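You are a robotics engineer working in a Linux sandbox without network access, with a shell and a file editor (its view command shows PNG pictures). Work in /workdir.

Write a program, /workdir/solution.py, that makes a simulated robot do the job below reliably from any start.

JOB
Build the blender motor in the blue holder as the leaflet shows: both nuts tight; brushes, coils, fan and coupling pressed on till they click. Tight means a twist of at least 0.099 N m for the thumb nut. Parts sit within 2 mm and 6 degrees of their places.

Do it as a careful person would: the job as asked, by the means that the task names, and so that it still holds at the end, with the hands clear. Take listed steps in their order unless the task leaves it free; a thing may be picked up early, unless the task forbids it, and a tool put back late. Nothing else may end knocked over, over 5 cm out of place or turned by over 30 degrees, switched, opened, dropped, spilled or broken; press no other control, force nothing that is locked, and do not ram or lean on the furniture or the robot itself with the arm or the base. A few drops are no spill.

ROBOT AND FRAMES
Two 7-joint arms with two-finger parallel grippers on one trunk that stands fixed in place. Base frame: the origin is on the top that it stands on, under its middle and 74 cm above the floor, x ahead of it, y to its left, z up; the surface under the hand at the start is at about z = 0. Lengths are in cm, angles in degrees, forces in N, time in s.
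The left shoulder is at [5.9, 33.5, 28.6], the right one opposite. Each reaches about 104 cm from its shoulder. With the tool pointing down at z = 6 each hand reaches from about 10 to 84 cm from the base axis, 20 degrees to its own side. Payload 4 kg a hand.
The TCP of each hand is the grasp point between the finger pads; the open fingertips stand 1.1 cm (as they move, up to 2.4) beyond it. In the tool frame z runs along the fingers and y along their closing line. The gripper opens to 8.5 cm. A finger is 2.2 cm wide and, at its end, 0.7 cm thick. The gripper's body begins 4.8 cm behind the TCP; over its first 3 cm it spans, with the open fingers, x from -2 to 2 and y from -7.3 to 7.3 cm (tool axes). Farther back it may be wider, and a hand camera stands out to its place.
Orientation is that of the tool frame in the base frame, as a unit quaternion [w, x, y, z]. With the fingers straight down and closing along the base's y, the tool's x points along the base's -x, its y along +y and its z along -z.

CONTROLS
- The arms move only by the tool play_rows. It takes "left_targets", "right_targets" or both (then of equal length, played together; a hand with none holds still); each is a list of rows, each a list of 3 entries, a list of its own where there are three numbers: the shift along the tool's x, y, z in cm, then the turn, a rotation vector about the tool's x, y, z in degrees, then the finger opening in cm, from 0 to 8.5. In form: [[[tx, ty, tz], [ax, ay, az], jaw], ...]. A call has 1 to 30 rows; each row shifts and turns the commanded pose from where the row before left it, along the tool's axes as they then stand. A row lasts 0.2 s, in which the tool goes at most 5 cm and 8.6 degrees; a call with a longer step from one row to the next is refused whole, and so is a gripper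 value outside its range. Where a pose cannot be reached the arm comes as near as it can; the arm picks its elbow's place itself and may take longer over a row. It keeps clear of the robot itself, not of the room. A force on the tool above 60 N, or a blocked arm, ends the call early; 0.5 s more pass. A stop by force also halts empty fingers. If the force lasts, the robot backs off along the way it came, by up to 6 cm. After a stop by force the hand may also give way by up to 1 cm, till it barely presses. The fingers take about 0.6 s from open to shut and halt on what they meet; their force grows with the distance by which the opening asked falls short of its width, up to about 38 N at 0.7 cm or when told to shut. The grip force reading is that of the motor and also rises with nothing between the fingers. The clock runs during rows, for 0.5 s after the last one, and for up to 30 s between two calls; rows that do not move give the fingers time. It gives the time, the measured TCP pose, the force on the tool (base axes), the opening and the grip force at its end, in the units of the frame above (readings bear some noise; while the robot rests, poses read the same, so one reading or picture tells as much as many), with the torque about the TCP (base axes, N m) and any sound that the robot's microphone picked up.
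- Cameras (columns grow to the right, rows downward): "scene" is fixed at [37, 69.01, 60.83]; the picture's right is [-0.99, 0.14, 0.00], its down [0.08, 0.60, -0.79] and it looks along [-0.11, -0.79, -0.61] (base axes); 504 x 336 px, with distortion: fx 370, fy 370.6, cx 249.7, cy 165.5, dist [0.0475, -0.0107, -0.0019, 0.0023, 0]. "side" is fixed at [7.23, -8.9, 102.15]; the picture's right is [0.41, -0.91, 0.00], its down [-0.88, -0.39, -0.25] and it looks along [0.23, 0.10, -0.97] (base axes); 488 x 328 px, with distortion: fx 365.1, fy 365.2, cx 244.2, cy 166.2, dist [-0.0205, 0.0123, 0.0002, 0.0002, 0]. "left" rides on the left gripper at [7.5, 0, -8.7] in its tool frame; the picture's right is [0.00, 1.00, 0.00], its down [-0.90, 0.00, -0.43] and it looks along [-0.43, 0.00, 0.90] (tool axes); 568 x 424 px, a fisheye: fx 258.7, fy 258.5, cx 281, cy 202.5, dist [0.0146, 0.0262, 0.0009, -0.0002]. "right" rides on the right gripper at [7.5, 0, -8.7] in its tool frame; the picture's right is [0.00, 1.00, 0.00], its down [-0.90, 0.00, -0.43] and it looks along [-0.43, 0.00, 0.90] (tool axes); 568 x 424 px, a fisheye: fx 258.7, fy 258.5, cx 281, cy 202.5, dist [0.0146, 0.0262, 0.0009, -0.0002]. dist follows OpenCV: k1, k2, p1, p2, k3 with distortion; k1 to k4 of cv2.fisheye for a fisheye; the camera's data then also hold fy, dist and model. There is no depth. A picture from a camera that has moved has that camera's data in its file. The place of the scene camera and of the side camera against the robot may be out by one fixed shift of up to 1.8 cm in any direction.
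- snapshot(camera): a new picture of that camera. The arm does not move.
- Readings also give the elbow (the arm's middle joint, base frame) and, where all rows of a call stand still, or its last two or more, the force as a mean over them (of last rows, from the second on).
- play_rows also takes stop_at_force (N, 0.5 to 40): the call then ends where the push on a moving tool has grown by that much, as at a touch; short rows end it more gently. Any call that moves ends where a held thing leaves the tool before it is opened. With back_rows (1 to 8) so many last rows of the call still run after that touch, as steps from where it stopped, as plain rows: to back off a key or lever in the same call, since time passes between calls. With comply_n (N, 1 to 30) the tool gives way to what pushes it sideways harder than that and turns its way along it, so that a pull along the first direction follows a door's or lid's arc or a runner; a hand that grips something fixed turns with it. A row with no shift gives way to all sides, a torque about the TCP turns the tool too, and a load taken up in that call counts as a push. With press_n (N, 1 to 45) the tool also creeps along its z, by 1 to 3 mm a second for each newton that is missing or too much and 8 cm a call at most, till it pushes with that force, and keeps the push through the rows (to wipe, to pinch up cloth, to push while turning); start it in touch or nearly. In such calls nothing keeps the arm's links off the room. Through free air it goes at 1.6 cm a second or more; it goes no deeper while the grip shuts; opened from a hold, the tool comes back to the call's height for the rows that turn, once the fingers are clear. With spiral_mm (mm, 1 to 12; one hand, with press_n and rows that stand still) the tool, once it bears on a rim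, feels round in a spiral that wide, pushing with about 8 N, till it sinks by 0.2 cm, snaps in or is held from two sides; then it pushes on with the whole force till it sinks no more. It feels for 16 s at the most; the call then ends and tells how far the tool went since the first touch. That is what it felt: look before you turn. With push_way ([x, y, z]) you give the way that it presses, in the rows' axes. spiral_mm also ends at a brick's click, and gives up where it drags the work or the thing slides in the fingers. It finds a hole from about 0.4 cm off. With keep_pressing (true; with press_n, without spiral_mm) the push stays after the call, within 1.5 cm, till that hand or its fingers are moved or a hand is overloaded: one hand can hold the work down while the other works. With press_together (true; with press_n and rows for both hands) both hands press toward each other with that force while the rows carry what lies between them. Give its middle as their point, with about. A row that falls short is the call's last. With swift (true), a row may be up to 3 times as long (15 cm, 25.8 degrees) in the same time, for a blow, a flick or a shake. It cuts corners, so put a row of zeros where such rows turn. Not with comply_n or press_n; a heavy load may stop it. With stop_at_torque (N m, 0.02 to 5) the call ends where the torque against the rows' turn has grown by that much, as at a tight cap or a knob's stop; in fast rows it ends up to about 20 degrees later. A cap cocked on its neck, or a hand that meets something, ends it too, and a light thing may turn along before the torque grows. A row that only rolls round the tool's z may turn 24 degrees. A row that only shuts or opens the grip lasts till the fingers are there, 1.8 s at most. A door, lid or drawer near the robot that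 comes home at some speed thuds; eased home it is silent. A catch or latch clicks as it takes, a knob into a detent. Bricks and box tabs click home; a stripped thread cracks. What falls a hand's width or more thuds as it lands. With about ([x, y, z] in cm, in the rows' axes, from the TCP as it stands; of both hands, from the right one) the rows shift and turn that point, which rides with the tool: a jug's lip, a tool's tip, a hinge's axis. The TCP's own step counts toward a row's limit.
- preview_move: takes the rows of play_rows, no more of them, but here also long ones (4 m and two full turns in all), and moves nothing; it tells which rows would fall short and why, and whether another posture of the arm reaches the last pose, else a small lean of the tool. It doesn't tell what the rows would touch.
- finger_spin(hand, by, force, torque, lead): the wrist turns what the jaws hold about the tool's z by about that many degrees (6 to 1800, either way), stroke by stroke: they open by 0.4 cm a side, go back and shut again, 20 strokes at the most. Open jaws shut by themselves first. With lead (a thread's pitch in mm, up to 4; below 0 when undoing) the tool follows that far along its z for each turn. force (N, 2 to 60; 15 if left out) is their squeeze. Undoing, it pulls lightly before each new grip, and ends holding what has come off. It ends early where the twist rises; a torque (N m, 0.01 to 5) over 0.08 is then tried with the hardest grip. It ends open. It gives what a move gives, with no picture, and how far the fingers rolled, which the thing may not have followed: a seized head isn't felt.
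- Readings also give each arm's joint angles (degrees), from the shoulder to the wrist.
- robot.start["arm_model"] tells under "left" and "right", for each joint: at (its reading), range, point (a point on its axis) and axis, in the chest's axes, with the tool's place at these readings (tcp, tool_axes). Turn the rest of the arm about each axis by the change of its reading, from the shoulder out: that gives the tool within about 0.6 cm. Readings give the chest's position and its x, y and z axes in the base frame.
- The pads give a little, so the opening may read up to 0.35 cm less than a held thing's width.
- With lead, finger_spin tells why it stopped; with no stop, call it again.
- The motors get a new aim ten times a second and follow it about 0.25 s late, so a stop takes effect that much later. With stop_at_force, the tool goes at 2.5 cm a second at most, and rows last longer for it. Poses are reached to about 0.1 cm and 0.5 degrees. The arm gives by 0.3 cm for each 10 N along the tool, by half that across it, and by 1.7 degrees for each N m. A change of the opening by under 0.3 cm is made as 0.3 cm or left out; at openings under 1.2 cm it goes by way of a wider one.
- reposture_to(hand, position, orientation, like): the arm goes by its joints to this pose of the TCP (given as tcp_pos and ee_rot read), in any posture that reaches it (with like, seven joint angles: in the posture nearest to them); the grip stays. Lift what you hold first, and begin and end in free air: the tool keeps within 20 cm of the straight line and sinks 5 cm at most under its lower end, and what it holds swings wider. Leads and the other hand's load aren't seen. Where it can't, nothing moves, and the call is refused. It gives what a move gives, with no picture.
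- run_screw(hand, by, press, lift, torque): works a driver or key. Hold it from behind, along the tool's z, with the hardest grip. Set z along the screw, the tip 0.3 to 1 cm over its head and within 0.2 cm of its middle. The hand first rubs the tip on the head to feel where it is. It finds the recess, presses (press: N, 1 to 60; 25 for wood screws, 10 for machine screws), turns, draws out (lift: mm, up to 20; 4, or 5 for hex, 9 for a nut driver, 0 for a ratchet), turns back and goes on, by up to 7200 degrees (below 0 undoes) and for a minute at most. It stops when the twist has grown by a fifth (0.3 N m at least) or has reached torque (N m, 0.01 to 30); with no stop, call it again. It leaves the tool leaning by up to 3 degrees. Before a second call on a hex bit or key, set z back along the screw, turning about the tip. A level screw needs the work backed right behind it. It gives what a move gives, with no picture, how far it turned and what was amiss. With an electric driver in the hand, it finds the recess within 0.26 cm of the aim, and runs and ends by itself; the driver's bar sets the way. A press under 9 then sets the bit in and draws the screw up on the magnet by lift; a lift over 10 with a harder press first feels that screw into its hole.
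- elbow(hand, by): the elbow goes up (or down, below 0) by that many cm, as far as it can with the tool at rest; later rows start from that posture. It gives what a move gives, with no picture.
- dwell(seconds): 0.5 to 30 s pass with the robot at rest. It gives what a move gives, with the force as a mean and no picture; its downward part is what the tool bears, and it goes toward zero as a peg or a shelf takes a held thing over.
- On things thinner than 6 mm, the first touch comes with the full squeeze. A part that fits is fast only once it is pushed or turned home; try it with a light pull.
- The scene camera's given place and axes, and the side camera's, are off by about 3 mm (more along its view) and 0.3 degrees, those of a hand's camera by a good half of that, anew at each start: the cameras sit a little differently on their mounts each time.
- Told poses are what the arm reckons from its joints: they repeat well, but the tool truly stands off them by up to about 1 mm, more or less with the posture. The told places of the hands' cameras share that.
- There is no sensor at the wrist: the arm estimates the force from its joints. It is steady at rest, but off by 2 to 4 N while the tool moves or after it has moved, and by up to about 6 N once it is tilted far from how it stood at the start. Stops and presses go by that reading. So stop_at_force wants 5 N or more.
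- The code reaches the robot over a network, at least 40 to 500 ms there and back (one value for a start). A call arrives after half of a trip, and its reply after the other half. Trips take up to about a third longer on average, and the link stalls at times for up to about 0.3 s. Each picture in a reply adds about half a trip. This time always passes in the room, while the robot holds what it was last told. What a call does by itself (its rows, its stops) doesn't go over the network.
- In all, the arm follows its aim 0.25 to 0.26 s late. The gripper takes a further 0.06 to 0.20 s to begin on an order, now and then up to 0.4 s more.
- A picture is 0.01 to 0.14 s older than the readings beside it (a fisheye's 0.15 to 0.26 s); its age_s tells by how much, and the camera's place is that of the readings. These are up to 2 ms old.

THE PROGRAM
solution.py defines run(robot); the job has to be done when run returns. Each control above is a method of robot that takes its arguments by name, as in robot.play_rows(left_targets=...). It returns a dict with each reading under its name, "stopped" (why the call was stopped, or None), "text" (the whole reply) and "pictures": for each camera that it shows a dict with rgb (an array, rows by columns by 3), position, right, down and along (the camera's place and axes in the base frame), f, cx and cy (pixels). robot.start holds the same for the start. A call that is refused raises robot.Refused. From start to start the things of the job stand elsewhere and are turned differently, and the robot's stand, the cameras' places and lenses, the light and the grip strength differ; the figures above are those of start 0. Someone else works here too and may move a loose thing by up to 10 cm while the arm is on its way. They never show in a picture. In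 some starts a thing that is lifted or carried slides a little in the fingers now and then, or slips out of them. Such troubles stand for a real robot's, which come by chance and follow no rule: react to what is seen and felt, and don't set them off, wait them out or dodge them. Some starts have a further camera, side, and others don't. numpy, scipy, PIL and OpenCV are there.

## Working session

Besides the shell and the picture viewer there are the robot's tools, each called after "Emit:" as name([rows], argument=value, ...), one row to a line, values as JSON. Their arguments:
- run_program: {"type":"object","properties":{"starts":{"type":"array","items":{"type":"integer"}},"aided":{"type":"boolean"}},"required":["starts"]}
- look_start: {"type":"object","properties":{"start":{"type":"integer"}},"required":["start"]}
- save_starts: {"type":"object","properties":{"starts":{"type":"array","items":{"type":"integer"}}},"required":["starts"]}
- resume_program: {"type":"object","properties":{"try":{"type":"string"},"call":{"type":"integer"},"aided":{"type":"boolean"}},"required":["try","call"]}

Start 0 reads:
clock: 0.0
left_tcp_pos: [49.67, 21.92, 25.72]
left_ee_rot: [-0.001, 0.0, 1.0, 0.0]
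left_ft_force: [0.0, 0.0, 0.0]
left_ft_torque: [0.0, 0.0, 0.0]
left_gripper_width: 8.51
left_finger_force: 0.0
left_joint angles: [-14.7, 28.3, -44.6, 87.5, 20.4, 72.7, 147.4]
left_elbow: [24.71, 38.59, 65.8]
right_tcp_pos: [43.95, -13.46, 34.09]
right_ee_rot: [0.0, 0.0, 1.0, 0.0]
right_ft_force: [0.0, 0.0, 0.0]
right_ft_torque: [0.0, 0.0, 0.0]
right_gripper_width: 8.51
right_finger_force: 0.1
right_joint angles: [-0.6, 20.3, -40.4, 80.4, 13.1, 84.0, 140.6]
right_elbow: [20.19, -33.8, 68.21]
chest position: [-0.02, -0.0, 28.57]
chest axes: [[1.0, 0.0, 0.0], [0.0, 1.0, 0.0], [0.0, 0.0, 1.0]]
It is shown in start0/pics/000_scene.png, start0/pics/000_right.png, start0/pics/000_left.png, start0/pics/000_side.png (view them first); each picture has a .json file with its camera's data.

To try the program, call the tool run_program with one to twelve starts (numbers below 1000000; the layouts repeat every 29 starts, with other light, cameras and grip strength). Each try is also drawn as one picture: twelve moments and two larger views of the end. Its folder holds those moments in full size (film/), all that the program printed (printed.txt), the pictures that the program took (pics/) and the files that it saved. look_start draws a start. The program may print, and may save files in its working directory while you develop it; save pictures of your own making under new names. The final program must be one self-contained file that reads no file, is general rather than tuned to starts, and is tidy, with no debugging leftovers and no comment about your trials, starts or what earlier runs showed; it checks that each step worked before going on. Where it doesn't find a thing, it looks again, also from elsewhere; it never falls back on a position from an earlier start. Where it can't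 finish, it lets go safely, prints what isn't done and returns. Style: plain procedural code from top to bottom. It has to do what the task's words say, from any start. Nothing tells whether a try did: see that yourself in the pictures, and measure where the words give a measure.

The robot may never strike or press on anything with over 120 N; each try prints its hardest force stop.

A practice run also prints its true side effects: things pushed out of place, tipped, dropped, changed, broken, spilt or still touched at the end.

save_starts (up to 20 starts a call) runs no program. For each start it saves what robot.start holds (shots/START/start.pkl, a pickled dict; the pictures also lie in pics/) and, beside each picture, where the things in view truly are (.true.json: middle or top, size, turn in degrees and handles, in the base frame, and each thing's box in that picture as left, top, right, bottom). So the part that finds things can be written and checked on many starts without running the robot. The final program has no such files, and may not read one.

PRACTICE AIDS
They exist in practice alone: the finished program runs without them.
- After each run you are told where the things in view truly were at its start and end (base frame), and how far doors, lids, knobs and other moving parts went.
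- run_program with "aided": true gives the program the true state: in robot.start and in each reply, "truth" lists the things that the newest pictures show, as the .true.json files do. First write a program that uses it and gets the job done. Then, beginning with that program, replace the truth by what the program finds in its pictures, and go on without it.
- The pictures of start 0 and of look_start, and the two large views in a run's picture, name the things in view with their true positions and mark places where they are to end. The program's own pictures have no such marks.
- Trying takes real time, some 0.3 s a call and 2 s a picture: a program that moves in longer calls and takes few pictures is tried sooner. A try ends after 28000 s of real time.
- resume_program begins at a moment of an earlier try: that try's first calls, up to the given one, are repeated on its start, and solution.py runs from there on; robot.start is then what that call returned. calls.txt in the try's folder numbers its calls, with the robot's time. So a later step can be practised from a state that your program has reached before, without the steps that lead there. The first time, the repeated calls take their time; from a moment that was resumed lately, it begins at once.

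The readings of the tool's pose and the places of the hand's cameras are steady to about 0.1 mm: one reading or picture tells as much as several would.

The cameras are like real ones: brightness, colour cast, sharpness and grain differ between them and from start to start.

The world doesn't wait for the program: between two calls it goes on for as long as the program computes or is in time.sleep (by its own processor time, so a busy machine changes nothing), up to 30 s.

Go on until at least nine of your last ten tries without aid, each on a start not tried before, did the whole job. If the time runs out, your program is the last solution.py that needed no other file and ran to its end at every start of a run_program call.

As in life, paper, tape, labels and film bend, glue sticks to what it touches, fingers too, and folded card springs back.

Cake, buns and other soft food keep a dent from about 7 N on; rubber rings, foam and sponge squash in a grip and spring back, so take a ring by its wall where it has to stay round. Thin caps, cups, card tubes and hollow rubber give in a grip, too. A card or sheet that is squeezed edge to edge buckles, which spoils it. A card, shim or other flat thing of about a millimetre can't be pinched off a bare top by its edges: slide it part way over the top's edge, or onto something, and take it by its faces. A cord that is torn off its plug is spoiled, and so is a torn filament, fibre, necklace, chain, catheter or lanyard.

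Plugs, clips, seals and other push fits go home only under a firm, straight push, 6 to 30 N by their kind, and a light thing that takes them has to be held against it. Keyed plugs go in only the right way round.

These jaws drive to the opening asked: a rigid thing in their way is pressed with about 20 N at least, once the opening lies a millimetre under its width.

```bash
cd /workdir; ls -laR . | head -60; nproc; free -g; python3 -c "import sys, numpy, scipy, cv2; print(sys.version, numpy.__version__, scipy.__version__, cv2.__version__)"; cat start0/pics/*.json
```

```text
.:
total 16
drwxr-xr-x  4 agent agent 4096 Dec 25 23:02 .
drwxr-xr-x 22 root  root  4096 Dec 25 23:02 ..
drwxr-xr-x  2 agent agent 4096 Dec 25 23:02 pics
drwxr-xr-x  3 agent agent 4096 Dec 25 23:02 start0

./pics:
total 8
drwxr-xr-x 2 agent agent 4096 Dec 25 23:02 .
drwxr-xr-x 4 agent agent 4096 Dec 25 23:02 ..

./start0:
total 12
drwxr-xr-x 3 agent agent 4096 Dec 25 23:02 .
drwxr-xr-x 4 agent agent 4096 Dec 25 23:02 ..
drwxr-xr-x 2 agent agent 4096 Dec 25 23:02 pics

./start0/pics:
total 1272
drwxr-xr-x 2 agent agent   4096 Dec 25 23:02 .
drwxr-xr-x 3 agent agent   4096 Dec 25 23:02 ..
-rw-r--r-- 1 agent agent    267 Jan  1  1970 000_left.json
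-rw-r--r-- 1 agent agent 368651 Jan  1  1970 000_left.png
-rw-r--r-- 1 agent agent    265 Jan  1  1970 000_right.json
-rw-r--r-- 1 agent agent 392887 Jan  1  1970 000_right.png
-rw-r--r-- 1 agent agent    272 Jan  1  1970 000_scene.json
-rw-r--r-- 1 agent agent 264879 Jan  1  1970 000_scene.png
-rw-r--r-- 1 agent agent    272 Jan  1  1970 000_side.json
-rw-r--r-- 1 agent agent 243296 Jan  1  1970 000_side.png
2
               total        used        free      shared  buff/cache   available
Mem:               3           0           3           0           0           3
Swap:              0           0           0
3.13.15 (main, Aug  5 2026, 12:25:43) [GCC 15.3.0] 2.3.5 1.16.1 4.12.0
{"position": [42.18, 22.02, 34.44], "right": [0.0003, 1.0, 0.0013], "down": [0.9033, -0.0008, 0.4291], "along": [0.4291, 0.001, -0.9033], "f": 258.7, "cx": 281.0, "cy": 202.5, "fy": 258.5, "dist": [0.0146, 0.0262, 0.0009, -0.0002], "model": "fisheye", "age_s": 0.222}{"position": [36.43, -13.5, 42.85], "right": [-0.0005, 1.0, 0.0007], "down": [0.9028, 0.0, 0.4301], "along": [0.4301, 0.0009, -0.9028], "f": 258.7, "cx": 281.0, "cy": 202.5, "fy": 258.5, "dist": [0.0146, 0.0262, 0.0009, -0.0002], "model": "fisheye", "age_s": 0.207}{"position": [37.0, 69.01, 60.83], "right": [-0.9908, 0.1353, 0.0], "down": [0.0824, 0.6038, -0.7929], "along": [-0.1072, -0.7856, -0.6094], "f": 370.0, "cx": 249.7, "cy": 165.5, "fy": 370.6, "dist": [0.0475, -0.0107, -0.0019, 0.0023, 0], "model": "radial", "age_s": 0.02}{"position": [7.23, -8.9, 102.15], "right": [0.4069, -0.9135, 0.0], "down": [-0.8834, -0.3935, -0.2546], "along": [0.2325, 0.1036, -0.9671], "f": 365.1, "cx": 244.2, "cy": 166.2, "fy": 365.2, "dist": [-0.0205, 0.0123, 0.0002, 0.0002, 0], "model": "radial", "age_s": 0.044}
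```

View /workdir/start0/pics/000_scene.png

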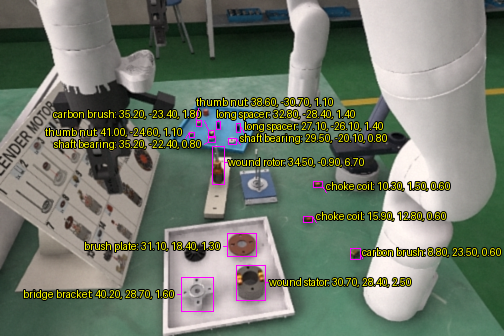

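View /workdir/start0/pics/000_right.png

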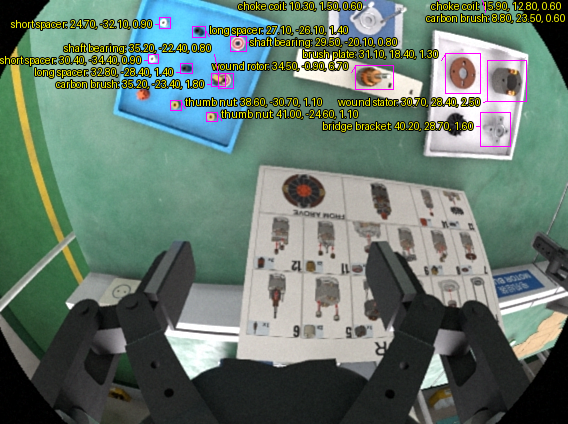

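View /workdir/start0/pics/000_left.png

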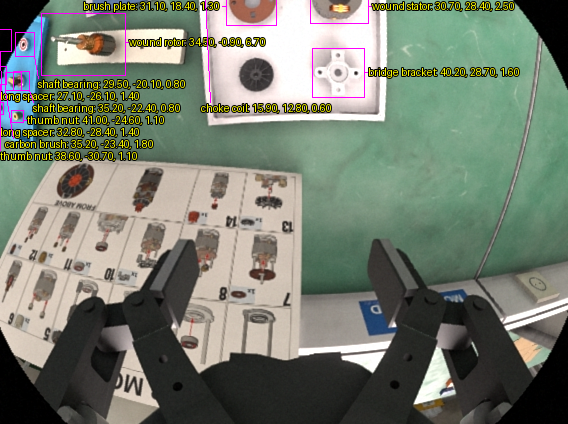

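View /workdir/start0/pics/000_side.png

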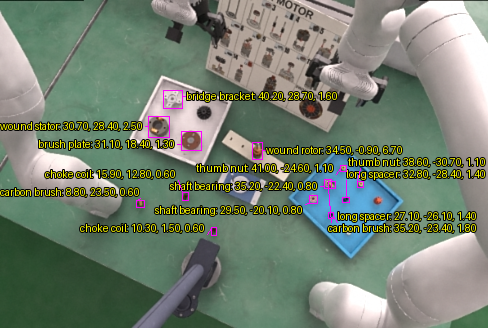

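Emit:
save_starts(starts=[0,1,2,3,4,5,6,7,8,9,10,11,12,13,14])

```text
shots/0: start.pkl, pics/000_scene.true.json, pics/000_right.true.json, pics/000_left.true.json, pics/000_side.true.json
shots/1: start.pkl, pics/000_scene.true.json, pics/000_right.true.json, pics/000_left.true.json, pics/000_side.true.json
shots/2: start.pkl, pics/000_scene.true.json, pics/000_right.true.json, pics/000_left.true.json, pics/000_side.true.json
shots/3: start.pkl, pics/000_scene.true.json, pics/000_right.true.json, pics/000_left.true.json, pics/000_side.true.json
shots/4: start.pkl, pics/000_scene.true.json, pics/000_right.true.json, pics/000_left.true.json, pics/000_side.true.json
shots/5: start.pkl, pics/000_scene.true.json, pics/000_right.true.json, pics/000_left.true.json, pics/000_side.true.json
shots/6: start.pkl, pics/000_scene.true.json, pics/000_right.true.json, pics/000_left.true.json, pics/000_side.true.json
shots/7: start.pkl, pics/000_scene.true.json, pics/000_right.true.json, pics/000_left.true.json, pics/000_side.true.json
shots/8: start.pkl, pics/000_scene.true.json, pics/000_right.true.json, pics/000_left.true.json, pics/000_side.true.json
shots/9: start.pkl, pics/000_scene.true.json, pics/000_right.true.json, pics/000_left.true.json, pics/000_side.true.json
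shots/10: start.pkl, pics/000_scene.true.json, pics/000_right.true.json, pics/000_left.true.json, pics/000_side.true.json
shots/11: start.pkl, pics/000_scene.true.json, pics/000_right.true.json, pics/000_left.true.json, pics/000_side.true.json
shots/12: start.pkl, pics/000_scene.true.json, pics/000_right.true.json, pics/000_left.true.json, pics/000_side.true.json
shots/13: start.pkl, pics/000_scene.true.json, pics/000_right.true.json, pics/000_left.true.json, pics/000_side.true.json
shots/14: start.pkl, pics/000_scene.true.json, pics/000_right.true.json, pics/000_left.true.json, pics/000_side.true.json
```

Emit:
save_starts(starts=[15,16,17,18,19,20,21,22,23,24,25,26,27,28])

```text
shots/15: start.pkl, pics/000_scene.true.json, pics/000_right.true.json, pics/000_left.true.json, pics/000_side.true.json
shots/16: start.pkl, pics/000_scene.true.json, pics/000_right.true.json, pics/000_left.true.json, pics/000_side.true.json
shots/17: start.pkl, pics/000_scene.true.json, pics/000_right.true.json, pics/000_left.true.json, pics/000_side.true.json
shots/18: start.pkl, pics/000_scene.true.json, pics/000_right.true.json, pics/000_left.true.json, pics/000_side.true.json
shots/19: start.pkl, pics/000_scene.true.json, pics/000_right.true.json, pics/000_left.true.json, pics/000_side.true.json
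shots/20: start.pkl, pics/000_scene.true.json, pics/000_right.true.json, pics/000_left.true.json, pics/000_side.true.json
shots/21: start.pkl, pics/000_scene.true.json, pics/000_right.true.json, pics/000_left.true.json, pics/000_side.true.json
shots/22: start.pkl, pics/000_scene.true.json, pics/000_right.true.json, pics/000_left.true.json, pics/000_side.true.json
shots/23: start.pkl, pics/000_scene.true.json, pics/000_right.true.json, pics/000_left.true.json, pics/000_side.true.json
shots/24: start.pkl, pics/000_scene.true.json, pics/000_right.true.json, pics/000_left.true.json, pics/000_side.true.json
shots/25: start.pkl, pics/000_scene.true.json, pics/000_right.true.json, pics/000_left.true.json, pics/000_side.true.json
shots/26: start.pkl, pics/000_scene.true.json, pics/000_right.true.json, pics/000_left.true.json, pics/000_side.true.json
shots/27: start.pkl, pics/000_scene.true.json, pics/000_right.true.json, pics/000_left.true.json, pics/000_side.true.json
shots/28: start.pkl, pics/000_scene.true.json, pics/000_right.true.json, pics/000_left.true.json, pics/000_side.true.json
```

```bash
cd /workdir; ls shots/0 shots/0/pics; cat shots/0/pics/000_side.true.json; echo; python3 -c "
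import pickle
s=pickle.load(open('shots/0/start.pkl','rb'))
for k,v in s.items():
    if k=='pictures': print(k,{c:list(p.keys()) for c,p in v.items()})
    else: print(k,repr(v))
"
```

```text
shots/0:
pics
start.pkl

shots/0/pics:
000_left.json
000_left.png
000_left.true.json
000_right.json
000_right.png
000_right.true.json
000_scene.json
000_scene.png
000_scene.true.json
000_side.json
000_side.png
000_side.true.json
{"time_s": 0.0, "things": [{"name": "wound stator", "centre": [30.7, 28.4, 2.5], "size": [5.6, 4.8, 4.2], "yaw": -88.0, "tilt": 0, "foot_top_z": [0.4, 4.6], "box": [148, 116, 169, 137]}, {"name": "wound rotor", "centre": [34.5, -0.9, 6.7], "size": [2.9, 2.9, 12.0], "yaw": -100.0, "tilt": 0, "foot_top_z": [0.7, 12.7], "box": [252, 142, 262, 159]}, {"name": "brush plate", "centre": [31.1, 18.4, 1.3], "size": [5.7, 5.7, 0.4], "yaw": -88.0, "tilt": 0, "foot_top_z": [1.1, 1.5], "box": [181, 131, 201, 150]}, {"name": "bridge bracket", "centre": [40.2, 28.7, 1.6], "size": [5.8, 5.6, 2.3], "yaw": -88.0, "tilt": 0, "foot_top_z": [0.4, 2.7], "box": [163, 90, 182, 108]}, {"name": "shaft bearing", "centre": [29.5, -20.1, 0.8], "size": [2.1, 2.1, 0.8], "yaw": -112.0, "tilt": 0, "foot_top_z": [0.4, 1.2], "box": [309, 195, 317, 203]}, {"name": "long spacer", "centre": [27.1, -26.1, 1.4], "size": [1.1, 1.1, 2.0], "yaw": -112.0, "tilt": 0, "foot_top_z": [0.4, 2.4], "box": [328, 212, 333, 218]}, {"name": "short spacer", "centre": [24.7, -32.1, 0.9], "size": [1.1, 1.1, 1.0], "yaw": -112.0, "tilt": 0, "foot_top_z": [0.4, 1.4]}, {"name": "shaft bearing", "centre": [35.2, -22.4, 0.8], "size": [2.1, 2.1, 0.8], "yaw": -112.0, "tilt": 0, "foot_top_z": [0.4, 1.2], "box": [324, 179, 331, 188]}, {"name": "long spacer", "centre": [32.8, -28.4, 1.4], "size": [1.1, 1.1, 2.0], "yaw": -112.0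, "tilt": 0, "foot_top_z": [0.4, 2.4], "box": [342, 197, 349, 202]}, {"name": "short spacer", "centre": [30.4, -34.4, 0.9], "size": [1.1, 1.1, 1.0], "yaw": -112.0, "tilt": 0, "foot_top_z": [0.4, 1.4]}, {"name": "thumb nut", "centre": [41.0, -24.6, 1.1], "size": [1.3, 1.3, 1.4], "yaw": -112.0, "tilt": 0, "foot_top_z": [0.4, 1.8], "box": [340, 165, 346, 171]}, {"name": "carbon brush", "centre": [35.2, -23.4, 1.8], "size": [1.2, 1.7, 1.6], "yaw": -96.0, "tilt": 90, "foot_top_z": [1.2, 2.4], "box": [328, 181, 335, 188]}, {"name": "choke coil", "centre": [15.9, 12.8, 0.6], "size": [1.2, 1.2, 2.1], "yaw": 3.0, "tilt": 90, "foot_top_z": [0.0, 1.2], "box": [182, 192, 188, 200]}, {"name": "thumb nut", "centre": [38.6, -30.7, 1.1], "size": [1.3, 1.3, 1.4], "yaw": -112.0, "tilt": 0, "foot_top_z": [0.4, 1.8], "box": [357, 181, 363, 187]}, {"name": "carbon brush", "centre": [8.8, 23.5, 0.6], "size": [1.2, 1.7, 1.6], "yaw": 125.0, "tilt": 90, "foot_top_z": [0.0, 1.2], "box": [136, 200, 144, 207]}, {"name": "choke coil", "centre": [10.3, 1.5, 0.6], "size": [1.2, 1.2, 2.1], "yaw": -176.0, "tilt": 90, "foot_top_z": [0.0, 1.2], "box": [211, 227, 216, 235]}]}
stopped None
text 'clock: 0.0\nleft_tcp_pos: [49.67, 21.92, 25.72]\nleft_ee_rot: [-0.001, 0.0, 1.0, 0.0]\nleft_ft_force: [0.0, 0.0, 0.0]\nleft_ft_torque: [0.0, 0.0, 0.0]\nleft_gripper_width: 8.51\nleft_finger_force: 0.0\nleft_joint angles: [-14.7, 28.3, -44.6, 87.5, 20.4, 72.7, 147.4]\nleft_elbow: [24.71, 38.59, 65.8]\nright_tcp_pos: [43.95, -13.46, 34.09]\nright_ee_rot: [0.0, 0.0, 1.0, 0.0]\nright_ft_force: [0.0, 0.0, 0.0]\nright_ft_torque: [0.0, 0.0, 0.0]\nright_gripper_width: 8.51\nright_finger_force: 0.1\nright_joint angles: [-0.6, 20.3, -40.4, 80.4, 13.1, 84.0, 140.6]\nright_elbow: [20.19, -33.8, 68.21]\nchest position: [-0.02, -0.0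, 28.57]\nchest axes: [[1.0, 0.0, 0.0], [0.0, 1.0, 0.0], [0.0, 0.0, 1.0]]'
clock 0.0
left_tcp_pos [49.67, 21.92, 25.72]
left_ee_rot [-0.001, 0.0, 1.0, 0.0]
left_ft_force [0.0, 0.0, 0.0]
left_ft_torque [0.0, 0.0, 0.0]
left_gripper_width 8.51
left_finger_force 0.0
left_joint angles [-14.7, 28.3, -44.6, 87.5, 20.4, 72.7, 147.4]
left_elbow [24.71, 38.59, 65.8]
right_tcp_pos [43.95, -13.46, 34.09]
right_ee_rot [0.0, 0.0, 1.0, 0.0]
right_ft_force [0.0, 0.0, 0.0]
right_ft_torque [0.0, 0.0, 0.0]
right_gripper_width 8.51
right_finger_force 0.1
right_joint angles [-0.6, 20.3, -40.4, 80.4, 13.1, 84.0, 140.6]
right_elbow [20.19, -33.8, 68.21]
chest position [-0.02, -0.0, 28.57]
chest axes [[1.0, 0.0, 0.0], [0.0, 1.0, 0.0], [0.0, 0.0, 1.0]]
pictures {'scene': ['position', 'right', 'down', 'along', 'f', 'cx', 'cy', 'fy', 'dist', 'model', 'age_s', 'rgb'], 'right': ['position', 'right', 'down', 'along', 'f', 'cx', 'cy', 'fy', 'dist', 'model', 'age_s', 'rgb'], 'left': ['position', 'right', 'down', 'along', 'f', 'cx', 'cy', 'fy', 'dist', 'model', 'age_s', 'rgb'], 'side': ['position', 'right', 'down', 'along', 'f', 'cx', 'cy', 'fy', 'dist', 'model', 'age_s', 'rgb']}
arm_model {'left': {'at': [-14.65, 28.28, -44.56, 87.47, 20.37, 72.7, 147.41], 'range': [[-175.0, 175.0], [-126.0, 126.0], [-175.0, 175.0], [2.0, 145.0], [-175.0, 175.0], [-117.0, 117.0], [-175.0, 175.0]], 'point': [[6.0, 33.0, -12.83], [5.86, 33.52, 0.0], [15.35, 36.66, 18.53], [24.72, 38.64, 37.27], [41.22, 27.38, 31.26], [49.72, 21.92, 28.1], [49.69, 21.91, 11.35]], 'axis': [[0.0, 0.0, -1.0], [-0.253, 0.9675, 0.0], [0.4584, 0.1199, 0.8806], [0.4176, 0.8457, -0.3324], [0.804, -0.5143, -0.2984], [0.5388, 0.8425, -0.0003], [-0.0012, 0.0004, -1.0]], 'slides': [False, False, False, False, False, False, False], 'tcp': [49.68, 21.92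, -2.85], 'tool_axes': [[-1.0, 0.0001, 0.0012], [0.0001, 1.0, 0.0004], [-0.0012, 0.0004, -1.0]]}, 'right': {'at': [-0.57, 20.34, -40.42, 80.42, 13.11, 83.98, 140.58], 'range': [[-175.0, 175.0], [-126.0, 126.0], [-175.0, 175.0], [2.0, 145.0], [-175.0, 175.0], [-117.0, 117.0], [-175.0, 175.0]], 'point': [[6.0, -33.0, -12.83], [5.99, -33.54, 0.0], [13.3, -34.25, 19.73], [20.23, -33.83, 39.6], [35.86, -20.18, 37.56], [43.98, -13.47, 36.45], [43.97, -13.46, 19.7]], 'axis': [[0.0, 0.0, 1.0], [0.01, 1.0, 0.0], [-0.3476, 0.0035, -0.9377], [-0.6003, 0.7673, 0.2254], [-0.7681, -0.6317, 0.1049], [-0.6352, 0.7723, -0.0002], [0.0, 0.0002, 1.0]], 'slides': [False, False, False, False, False, False, False], 'tcp': [43.97, -13.46, 5.5], 'tool_axes': [[-1.0, -0.0004, 0.0], [-0.0004, 1.0, -0.0002], [0.0, -0.0002, -1.0]]}}
```

```bash
cd /workdir; python3 -c "
import pickle,json,glob
import numpy as np, cv2
for s in range(29):
    st=pickle.load(open(f'shots/{s}/start.pkl','rb'))
    th={}
    for f in glob.glob(f'shots/{s}/pics/*.true.json'):
        for t in json.load(open(f))['things']:
            th[(t['name'],tuple(t.get('centre',[])))]=t
    print('==',s,list(st['pictures']),st['left_tcp_pos'],st['right_tcp_pos'],st['chest position'], st['pictures']['scene']['position'])
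    if s<6:
      for k in sorted(th): t=th[k]; print('   ',t['name'],t['centre'],t['size'],t['yaw'],t['tilt'],t['foot_top_z'],[x for x in t if x not in ('name','centre','size','yaw','tilt','foot_top_z','box')])
"
python3 - <<'E'
import pickle,numpy as np,cv2
ims=[]
for s in range(29):
    st=pickle.load(open(f'/workdir/shots/{s}/start.pkl','rb'))
    ims.append(st['pictures']['side']['rgb'][:,:,::-1].copy())
    cv2.putText(ims[-1],str(s),(5,25),0,0.8,(0,255,255),2)
ims=[cv2.resize(i,(488,328)) for i in ims]
ims+= [np.zeros_like(ims[0])]*7
for k in range(3):
    cv2.imwrite(f'/tmp/side{k}.png',np.vstack([np.hstack(ims[k*12+r*4:k*12+r*4+4]) for r in range(3)]))
E
```

```text
== 0 ['scene', 'right', 'left', 'side'] [49.67, 21.92, 25.72] [43.95, -13.46, 34.09] [-0.02, -0.0, 28.57] [37.   69.01 60.83]
    bridge bracket [40.2, 28.7, 1.6] [5.8, 5.6, 2.3] -88.0 0 [0.4, 2.7] []
    brush plate [31.1, 18.4, 1.3] [5.7, 5.7, 0.4] -88.0 0 [1.1, 1.5] []
    carbon brush [8.8, 23.5, 0.6] [1.2, 1.7, 1.6] 125.0 90 [0.0, 1.2] []
    carbon brush [35.2, -23.4, 1.8] [1.2, 1.7, 1.6] -96.0 90 [1.2, 2.4] []
    choke coil [10.3, 1.5, 0.6] [1.2, 1.2, 2.1] -176.0 90 [0.0, 1.2] []
    choke coil [15.9, 12.8, 0.6] [1.2, 1.2, 2.1] 3.0 90 [0.0, 1.2] []
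    long spacer [27.1, -26.1, 1.4] [1.1, 1.1, 2.0] -112.0 0 [0.4, 2.4] []
    long spacer [32.8, -28.4, 1.4] [1.1, 1.1, 2.0] -112.0 0 [0.4, 2.4] []
    shaft bearing [29.5, -20.1, 0.8] [2.1, 2.1, 0.8] -112.0 0 [0.4, 1.2] []
    shaft bearing [35.2, -22.4, 0.8] [2.1, 2.1, 0.8] -112.0 0 [0.4, 1.2] []
    short spacer [24.7, -32.1, 0.9] [1.1, 1.1, 1.0] -112.0 0 [0.4, 1.4] []
    short spacer [30.4, -34.4, 0.9] [1.1, 1.1, 1.0] -112.0 0 [0.4, 1.4] []
    thumb nut [38.6, -30.7, 1.1] [1.3, 1.3, 1.4] -112.0 0 [0.4, 1.8] []
    thumb nut [41.0, -24.6, 1.1] [1.3, 1.3, 1.4] -112.0 0 [0.4, 1.8] []
    wound rotor [34.5, -0.9, 6.7] [2.9, 2.9, 12.0] -100.0 0 [0.7, 12.7] []
    wound stator [30.7, 28.4, 2.5] [5.6, 4.8, 4.2] -88.0 0 [0.4, 4.6] []
== 1 ['scene', 'right', 'left', 'side'] [47.02, 27.3, 29.73] [44.49, -11.6, 27.58] [0.0, 0.01, 28.6] [127.97  15.85  67.99]
    bridge bracket [82.1, 2.3, 1.6] [5.8, 5.6, 2.3] 162.0 0 [0.4, 2.7] []
    brush plate [75.5, 14.5, 1.3] [5.7, 5.7, 0.4] 162.0 0 [1.1, 1.5] []
    carbon brush [40.3, -4.1, 0.6] [1.2, 1.7, 1.6] -163.0 90 [0.0, 1.2] []
    carbon brush [46.2, -15.3, 0.6] [1.2, 1.7, 1.6] -144.0 90 [0.0, 1.2] []
    choke coil [60.7, 1.6, 0.6] [1.2, 1.2, 2.1] -99.0 90 [0.0, 1.2] []
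    choke coil [74.8, -7.9, 0.6] [1.2, 1.2, 2.1] 101.0 90 [0.0, 1.2] []
    long spacer [19.7, 11.2, 1.4] [1.1, 1.1, 2.0] -157.0 0 [0.4, 2.4] []
    long spacer [22.2, 5.5, 1.4] [1.1, 1.1, 2.0] -157.0 0 [0.4, 2.4] []
    shaft bearing [25.6, 13.8, 0.8] [2.1, 2.1, 0.8] -157.0 0 [0.4, 1.2] []
    shaft bearing [28.1, 8.1, 0.8] [2.1, 2.1, 0.8] -157.0 0 [0.4, 1.2] []
    short spacer [13.7, 8.6, 0.9] [1.1, 1.1, 1.0] -157.0 0 [0.4, 1.4] []
    short spacer [16.2, 2.9, 0.9] [1.1, 1.1, 1.0] -157.0 0 [0.4, 1.4] []
    thumb nut [24.6, -0.2, 1.1] [1.3, 1.3, 1.4] -157.0 0 [0.4, 1.8] []
    thumb nut [30.6, 2.4, 1.1] [1.3, 1.3, 1.4] -157.0 0 [0.4, 1.8] []
    wound rotor [51.2, -9.5, 6.7] [2.9, 2.9, 12.0] 177.0 0 [0.7, 12.7] []
    wound stator [85.0, 11.4, 2.5] [5.6, 4.8, 4.2] 162.0 0 [0.4, 4.6] []
== 2 ['scene', 'right', 'left', 'side'] [40.56, 21.7, 29.84] [44.54, -11.31, 30.3] [-0.01, 0.01, 28.58] [-31.26  33.32  37.99]
    bridge bracket [81.1, -7.5, 1.6] [5.8, 5.6, 2.3] 180.0 0 [0.4, 2.7] []
    brush plate [71.1, 2.1, 1.3] [5.7, 5.7, 0.4] 180.0 0 [1.1, 1.5] []
    carbon brush [39.6, -12.0, 0.6] [1.2, 1.7, 1.6] 180.0 90 [0.0, 1.2] []
    carbon brush [52.4, -14.3, 0.6] [1.2, 1.7, 1.6] 64.0 90 [0.0, 1.2] []
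    choke coil [33.4, 5.3, 0.6] [1.2, 1.2, 2.1] -44.0 90 [-0.2, 1.3] []
    choke coil [61.2, 14.3, 0.6] [1.2, 1.2, 2.1] -130.0 90 [0.0, 1.2] []
    long spacer [21.4, 8.9, 1.4] [1.1, 1.1, 2.0] 147.0 0 [0.4, 2.4] []
    long spacer [24.8, 14.1, 1.4] [1.1, 1.1, 2.0] 147.0 0 [0.4, 2.4] []
    shaft bearing [26.9, 5.3, 0.8] [2.1, 2.1, 0.8] 147.0 0 [0.4, 1.2] []
    shaft bearing [30.3, 10.6, 0.8] [2.1, 2.1, 0.8] 147.0 0 [0.4, 1.2] []
    short spacer [16.0, 12.4, 0.9] [1.1, 1.1, 1.0] 147.0 0 [0.4, 1.4] []
    short spacer [19.3, 17.6, 0.9] [1.1, 1.1, 1.0] 147.0 0 [0.4, 1.4] []
    thumb nut [18.1, 3.6, 1.1] [1.3, 1.3, 1.4] 147.0 0 [0.4, 1.8] []
    thumb nut [23.6, 0.1, 1.1] [1.3, 1.3, 1.4] 147.0 0 [0.4, 1.8] []
    wound rotor [50.6, -3.1, 6.7] [2.9, 2.9, 12.0] -174.0 0 [0.7, 12.7] []
    wound stator [81.1, 2.0, 2.5] [5.6, 4.8, 4.2] 180.0 0 [0.4, 4.6] []
== 3 ['scene', 'right', 'left', 'side'] [53.83, 7.55, 35.5] [46.08, -37.39, 26.67] [0.01, -0.01, 28.58] [140.45 -21.19  39.11]
    bridge bracket [16.7, -12.0, 1.6] [5.8, 5.6, 2.3] 12.0 0 [0.4, 2.7] []
    brush plate [28.4, -19.3, 1.3] [5.7, 5.7, 0.4] 12.0 0 [1.1, 1.5] []
    carbon brush [48.9, -22.8, 0.6] [1.2, 1.7, 1.6] 102.0 90 [0.0, 1.2] []
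    carbon brush [54.1, -5.4, 0.6] [1.2, 1.7, 1.6] 26.0 90 [0.0, 1.2] []
    choke coil [36.8, 8.7, 0.6] [1.2, 1.2, 2.1] 62.0 90 [0.0, 1.2] []
    choke coil [91.0, -7.8, 0.6] [1.2, 1.2, 2.1] -54.0 90 [0.0, 1.2] []
    long spacer [69.8, -13.6, 1.4] [1.1, 1.1, 2.0] -2.0 0 [0.4, 2.4] []
    long spacer [70.0, -7.4, 1.4] [1.1, 1.1, 2.0] -2.0 0 [0.4, 2.4] []
    shaft bearing [63.3, -13.4, 0.8] [2.1, 2.1, 0.8] -2.0 0 [0.4, 1.2] []
    shaft bearing [63.5, -7.2, 0.8] [2.1, 2.1, 0.8] -2.0 0 [0.4, 1.2] []
    short spacer [76.3, -13.8, 0.9] [1.1, 1.1, 1.0] -2.0 0 [0.4, 1.4] []
    short spacer [76.5, -7.6, 0.9] [1.1, 1.1, 1.0] -2.0 0 [0.4, 1.4] []
    thumb nut [63.7, -1.0, 1.1] [1.3, 1.3, 1.4] -2.0 0 [0.4, 1.8] []
    thumb nut [70.2, -1.2, 1.1] [1.3, 1.3, 1.4] -2.0 0 [0.4, 1.8] []
    wound rotor [46.0, 2.7, 6.7] [2.9, 2.9, 12.0] -3.0 0 [0.7, 12.7] []
    wound stator [18.6, -21.3, 2.5] [5.6, 4.8, 4.2] 12.0 0 [0.4, 4.6] []
== 4 ['scene', 'right', 'left', 'side'] [44.11, 13.01, 26.27] [46.04, -28.82, 31.57] [-0.01, 0.0, 28.57] [  1.6  -76.69  42.29]
    bridge bracket [37.4, 29.7, 1.6] [5.8, 5.6, 2.3] -118.0 0 [0.4, 2.7] []
    brush plate [24.3, 25.5, 1.3] [5.7, 5.7, 0.4] -118.0 0 [1.1, 1.5] []
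    carbon brush [14.3, 9.5, 0.6] [1.2, 1.7, 1.6] 175.0 90 [0.0, 1.2] []
    carbon brush [20.4, 6.8, 0.6] [1.2, 1.7, 1.6] 123.0 90 [0.0, 1.2] []
    choke coil [33.2, -21.2, 1.0] [1.2, 1.2, 2.1] 151.0 90 [0.2, 1.7] []
    choke coil [45.6, 2.1, 0.6] [1.2, 1.2, 2.1] -148.0 90 [0.0, 1.2] []
    long spacer [22.2, -25.3, 1.4] [1.1, 1.1, 2.0] -106.0 0 [0.4, 2.4] []
    long spacer [28.2, -27.0, 1.4] [1.1, 1.1, 2.0] -106.0 0 [0.4, 2.4] []
    shaft bearing [24.0, -19.0, 0.8] [2.1, 2.1, 0.8] -106.0 0 [0.4, 1.2] []
    shaft bearing [30.0, -20.7, 0.8] [2.1, 2.1, 0.8] -106.0 0 [0.4, 1.2] []
    short spacer [20.4, -31.5, 0.9] [1.1, 1.1, 1.0] -106.0 0 [0.4, 1.4] []
    short spacer [26.4, -33.2, 0.9] [1.1, 1.1, 1.0] -106.0 0 [0.4, 1.4] []
    thumb nut [34.1, -28.7, 1.1] [1.3, 1.3, 1.4] -106.0 0 [0.4, 1.8] []
    thumb nut [35.9, -22.4, 1.1] [1.3, 1.3, 1.4] -106.0 0 [0.4, 1.8] []
    wound rotor [38.8, -0.6, 6.7] [2.9, 2.9, 12.0] -86.0 0 [0.7, 12.7] []
    wound stator [29.1, 34.3, 2.5] [5.6, 4.8, 4.2] -118.0 0 [0.4, 4.6] []
== 5 ['scene', 'right', 'left', 'side'] [49.2, 23.04, 28.12] [44.13, -12.94, 26.47] [0.01, 0.0, 28.56] [-31.63  14.09  40.69]
    bridge bracket [84.1, 1.7, 1.6] [5.8, 5.6, 2.3] -165.0 0 [0.4, 2.7] []
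    brush plate [72.0, 8.3, 1.3] [5.7, 5.7, 0.4] -165.0 0 [1.1, 1.5] []
    carbon brush [66.8, 9.3, 1.2] [1.2, 1.7, 1.6] 105.0 180 [0.4, 2.0] []
    carbon brush [70.4, 1.0, 1.0] [1.2, 1.7, 1.6] 96.0 90 [0.4, 1.6] []
    choke coil [20.4, -1.3, 1.0] [1.2, 1.2, 2.1] 10.0 90 [0.2, 1.7] []
    choke coil [21.5, -17.4, 0.6] [1.2, 1.2, 2.1] -100.0 90 [0.0, 1.2] []
    long spacer [22.7, 4.6, 1.4] [1.1, 1.1, 2.0] 174.0 0 [0.4, 2.4] []
    long spacer [23.4, 10.7, 1.4] [1.1, 1.1, 2.0] 174.0 0 [0.4, 2.4] []
    shaft bearing [29.2, 3.9, 0.8] [2.1, 2.1, 0.8] 174.0 0 [0.4, 1.2] []
    shaft bearing [29.8, 10.1, 0.8] [2.1, 2.1, 0.8] 174.0 0 [0.4, 1.2] []
    short spacer [16.3, 5.2, 0.9] [1.1, 1.1, 1.0] 174.0 0 [0.4, 1.4] []
    short spacer [16.9, 11.4, 0.9] [1.1, 1.1, 1.0] 174.0 0 [0.4, 1.4] []
    thumb nut [22.1, -1.6, 1.1] [1.3, 1.3, 1.4] 174.0 0 [0.4, 1.8] []
    thumb nut [28.6, -2.3, 1.1] [1.3, 1.3, 1.4] 174.0 0 [0.4, 1.8] []
    wound rotor [50.4, -9.8, 6.7] [2.9, 2.9, 12.0] -167.0 0 [0.7, 12.7] []
    wound stator [81.7, 10.9, 2.5] [5.6, 4.8, 4.2] -165.0 0 [0.4, 4.6] []
== 6 ['scene', 'right', 'left', 'side'] [43.5, 32.59, 26.61] [36.62, -8.59, 33.42] [0.01, -0.01, 28.56] [-16.85  30.59  65.45]
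== 7 ['scene', 'right', 'left', 'side'] [45.28, 30.11, 31.38] [44.75, -10.52, 31.05] [-0.03, 0.01, 28.57] [98.38 56.62 66.15]
== 8 ['scene', 'right', 'left', 'side'] [45.63, 29.49, 26.82] [36.46, -9.23, 34.62] [0.02, -0.01, 28.57] [113.69  25.51  81.88]
== 9 ['scene', 'right', 'left', 'side'] [53.45, 30.24, 25.39] [48.77, -23.93, 32.69] [-0.01, -0.02, 28.59] [-29.49  46.42  98.52]
== 10 ['scene', 'right', 'left', 'side'] [41.92, 18.99, 30.56] [49.59, -22.33, 26.66] [-0.01, -0.0, 28.58] [88.87 26.42 76.65]
== 11 ['scene', 'right', 'left', 'side'] [45.03, 9.4, 29.7] [45.02, -30.49, 30.61] [-0.01, 0.02, 28.58] [123.15 -35.89  45.67]
== 12 ['scene', 'right', 'left', 'side'] [45.84, -4.04, 35.99] [37.92, -53.71, 31.27] [-0.0, -0.0, 28.57] [ 45.51 -96.84  37.78]
== 13 ['scene', 'right', 'left', 'side'] [42.4, 17.8, 33.04] [44.44, -11.74, 27.08] [0.0, -0.0, 28.59] [104.58  58.23  72.87]
== 14 ['scene', 'right', 'left', 'side'] [38.85, 24.64, 34.97] [44.51, -11.22, 32.12] [-0.01, 0.01, 28.58] [113.73  30.18  74.02]
== 15 ['scene', 'right', 'left', 'side'] [40.54, 21.65, 34.22] [43.22, -15.8, 31.35] [-0.0, 0.01, 28.59] [107.63  55.07  61.25]
== 16 ['scene', 'right', 'left', 'side'] [43.26, 15.59, 26.94] [41.93, -18.95, 35.12] [0.0, -0.01, 28.58] [ 43.23  18.01 103.73]
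== 17 ['scene', 'right', 'left', 'side'] [44.12, 37.3, 26.45] [45.21, -8.25, 35.29] [-0.01, -0.0, 28.59] [107.51  75.42  47.85]
== 18 ['scene', 'right', 'left', 'side'] [46.59, 27.99, 29.15] [36.32, -9.83, 35.34] [0.0, -0.02, 28.6] [130.1   47.13  46.06]
== 19 ['scene', 'right', 'left', 'side'] [47.35, 26.63, 25.36] [43.11, -16.29, 31.54] [-0.0, 0.01, 28.58] [110.01  61.9   59.81]
== 20 ['scene', 'right', 'left', 'side'] [48.86, 34.85, 26.51] [36.1, -10.29, 35.83] [0.0, -0.0, 28.58] [127.99  38.67  33.67]
== 21 ['scene', 'right', 'left', 'side'] [46.62, 27.89, 25.8] [43.31, -15.44, 34.27] [0.01, 0.01, 28.6] [-17.58  38.2   69.06]
== 22 ['scene', 'right', 'left', 'side'] [46.45, 28.16, 26.21] [44.88, -9.86, 25.13] [0.01, 0.01, 28.58] [ 38.54  33.26 109.6 ]
== 23 ['scene', 'right', 'left', 'side'] [41.8, 19.19, 27.15] [43.61, -14.64, 35.44] [-0.02, 0.01, 28.57] [  6.07 -83.17  31.37]
== 24 ['scene', 'right', 'left', 'side'] [36.87, 7.47, 34.13] [45.91, -29.13, 29.24] [0.02, 0.0, 28.57] [94.63 -7.63 70.38]
== 25 ['scene', 'right', 'left', 'side'] [41.68, 19.37, 30.38] [44.05, -13.31, 26.0] [-0.0, -0.01, 28.6] [-7.87 29.07 86.85]
== 26 ['scene', 'right', 'left', 'side'] [45.03, 9.06, 30.11] [43.5, -32.59, 30.61] [-0.0, -0.0, 28.58] [68.22 22.85 84.  ]
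== 27 ['scene', 'right', 'left', 'side'] [43.2, 16.01, 31.07] [49.2, -23.15, 31.68] [0.0, -0.0, 28.56] [-15.42  29.48  64.58]
== 28 ['scene', 'right', 'left', 'side'] [50.18, 37.62, 32.04] [44.76, -10.43, 29.07] [0.02, 0.0, 28.57] [104.89  63.09  65.73]
```

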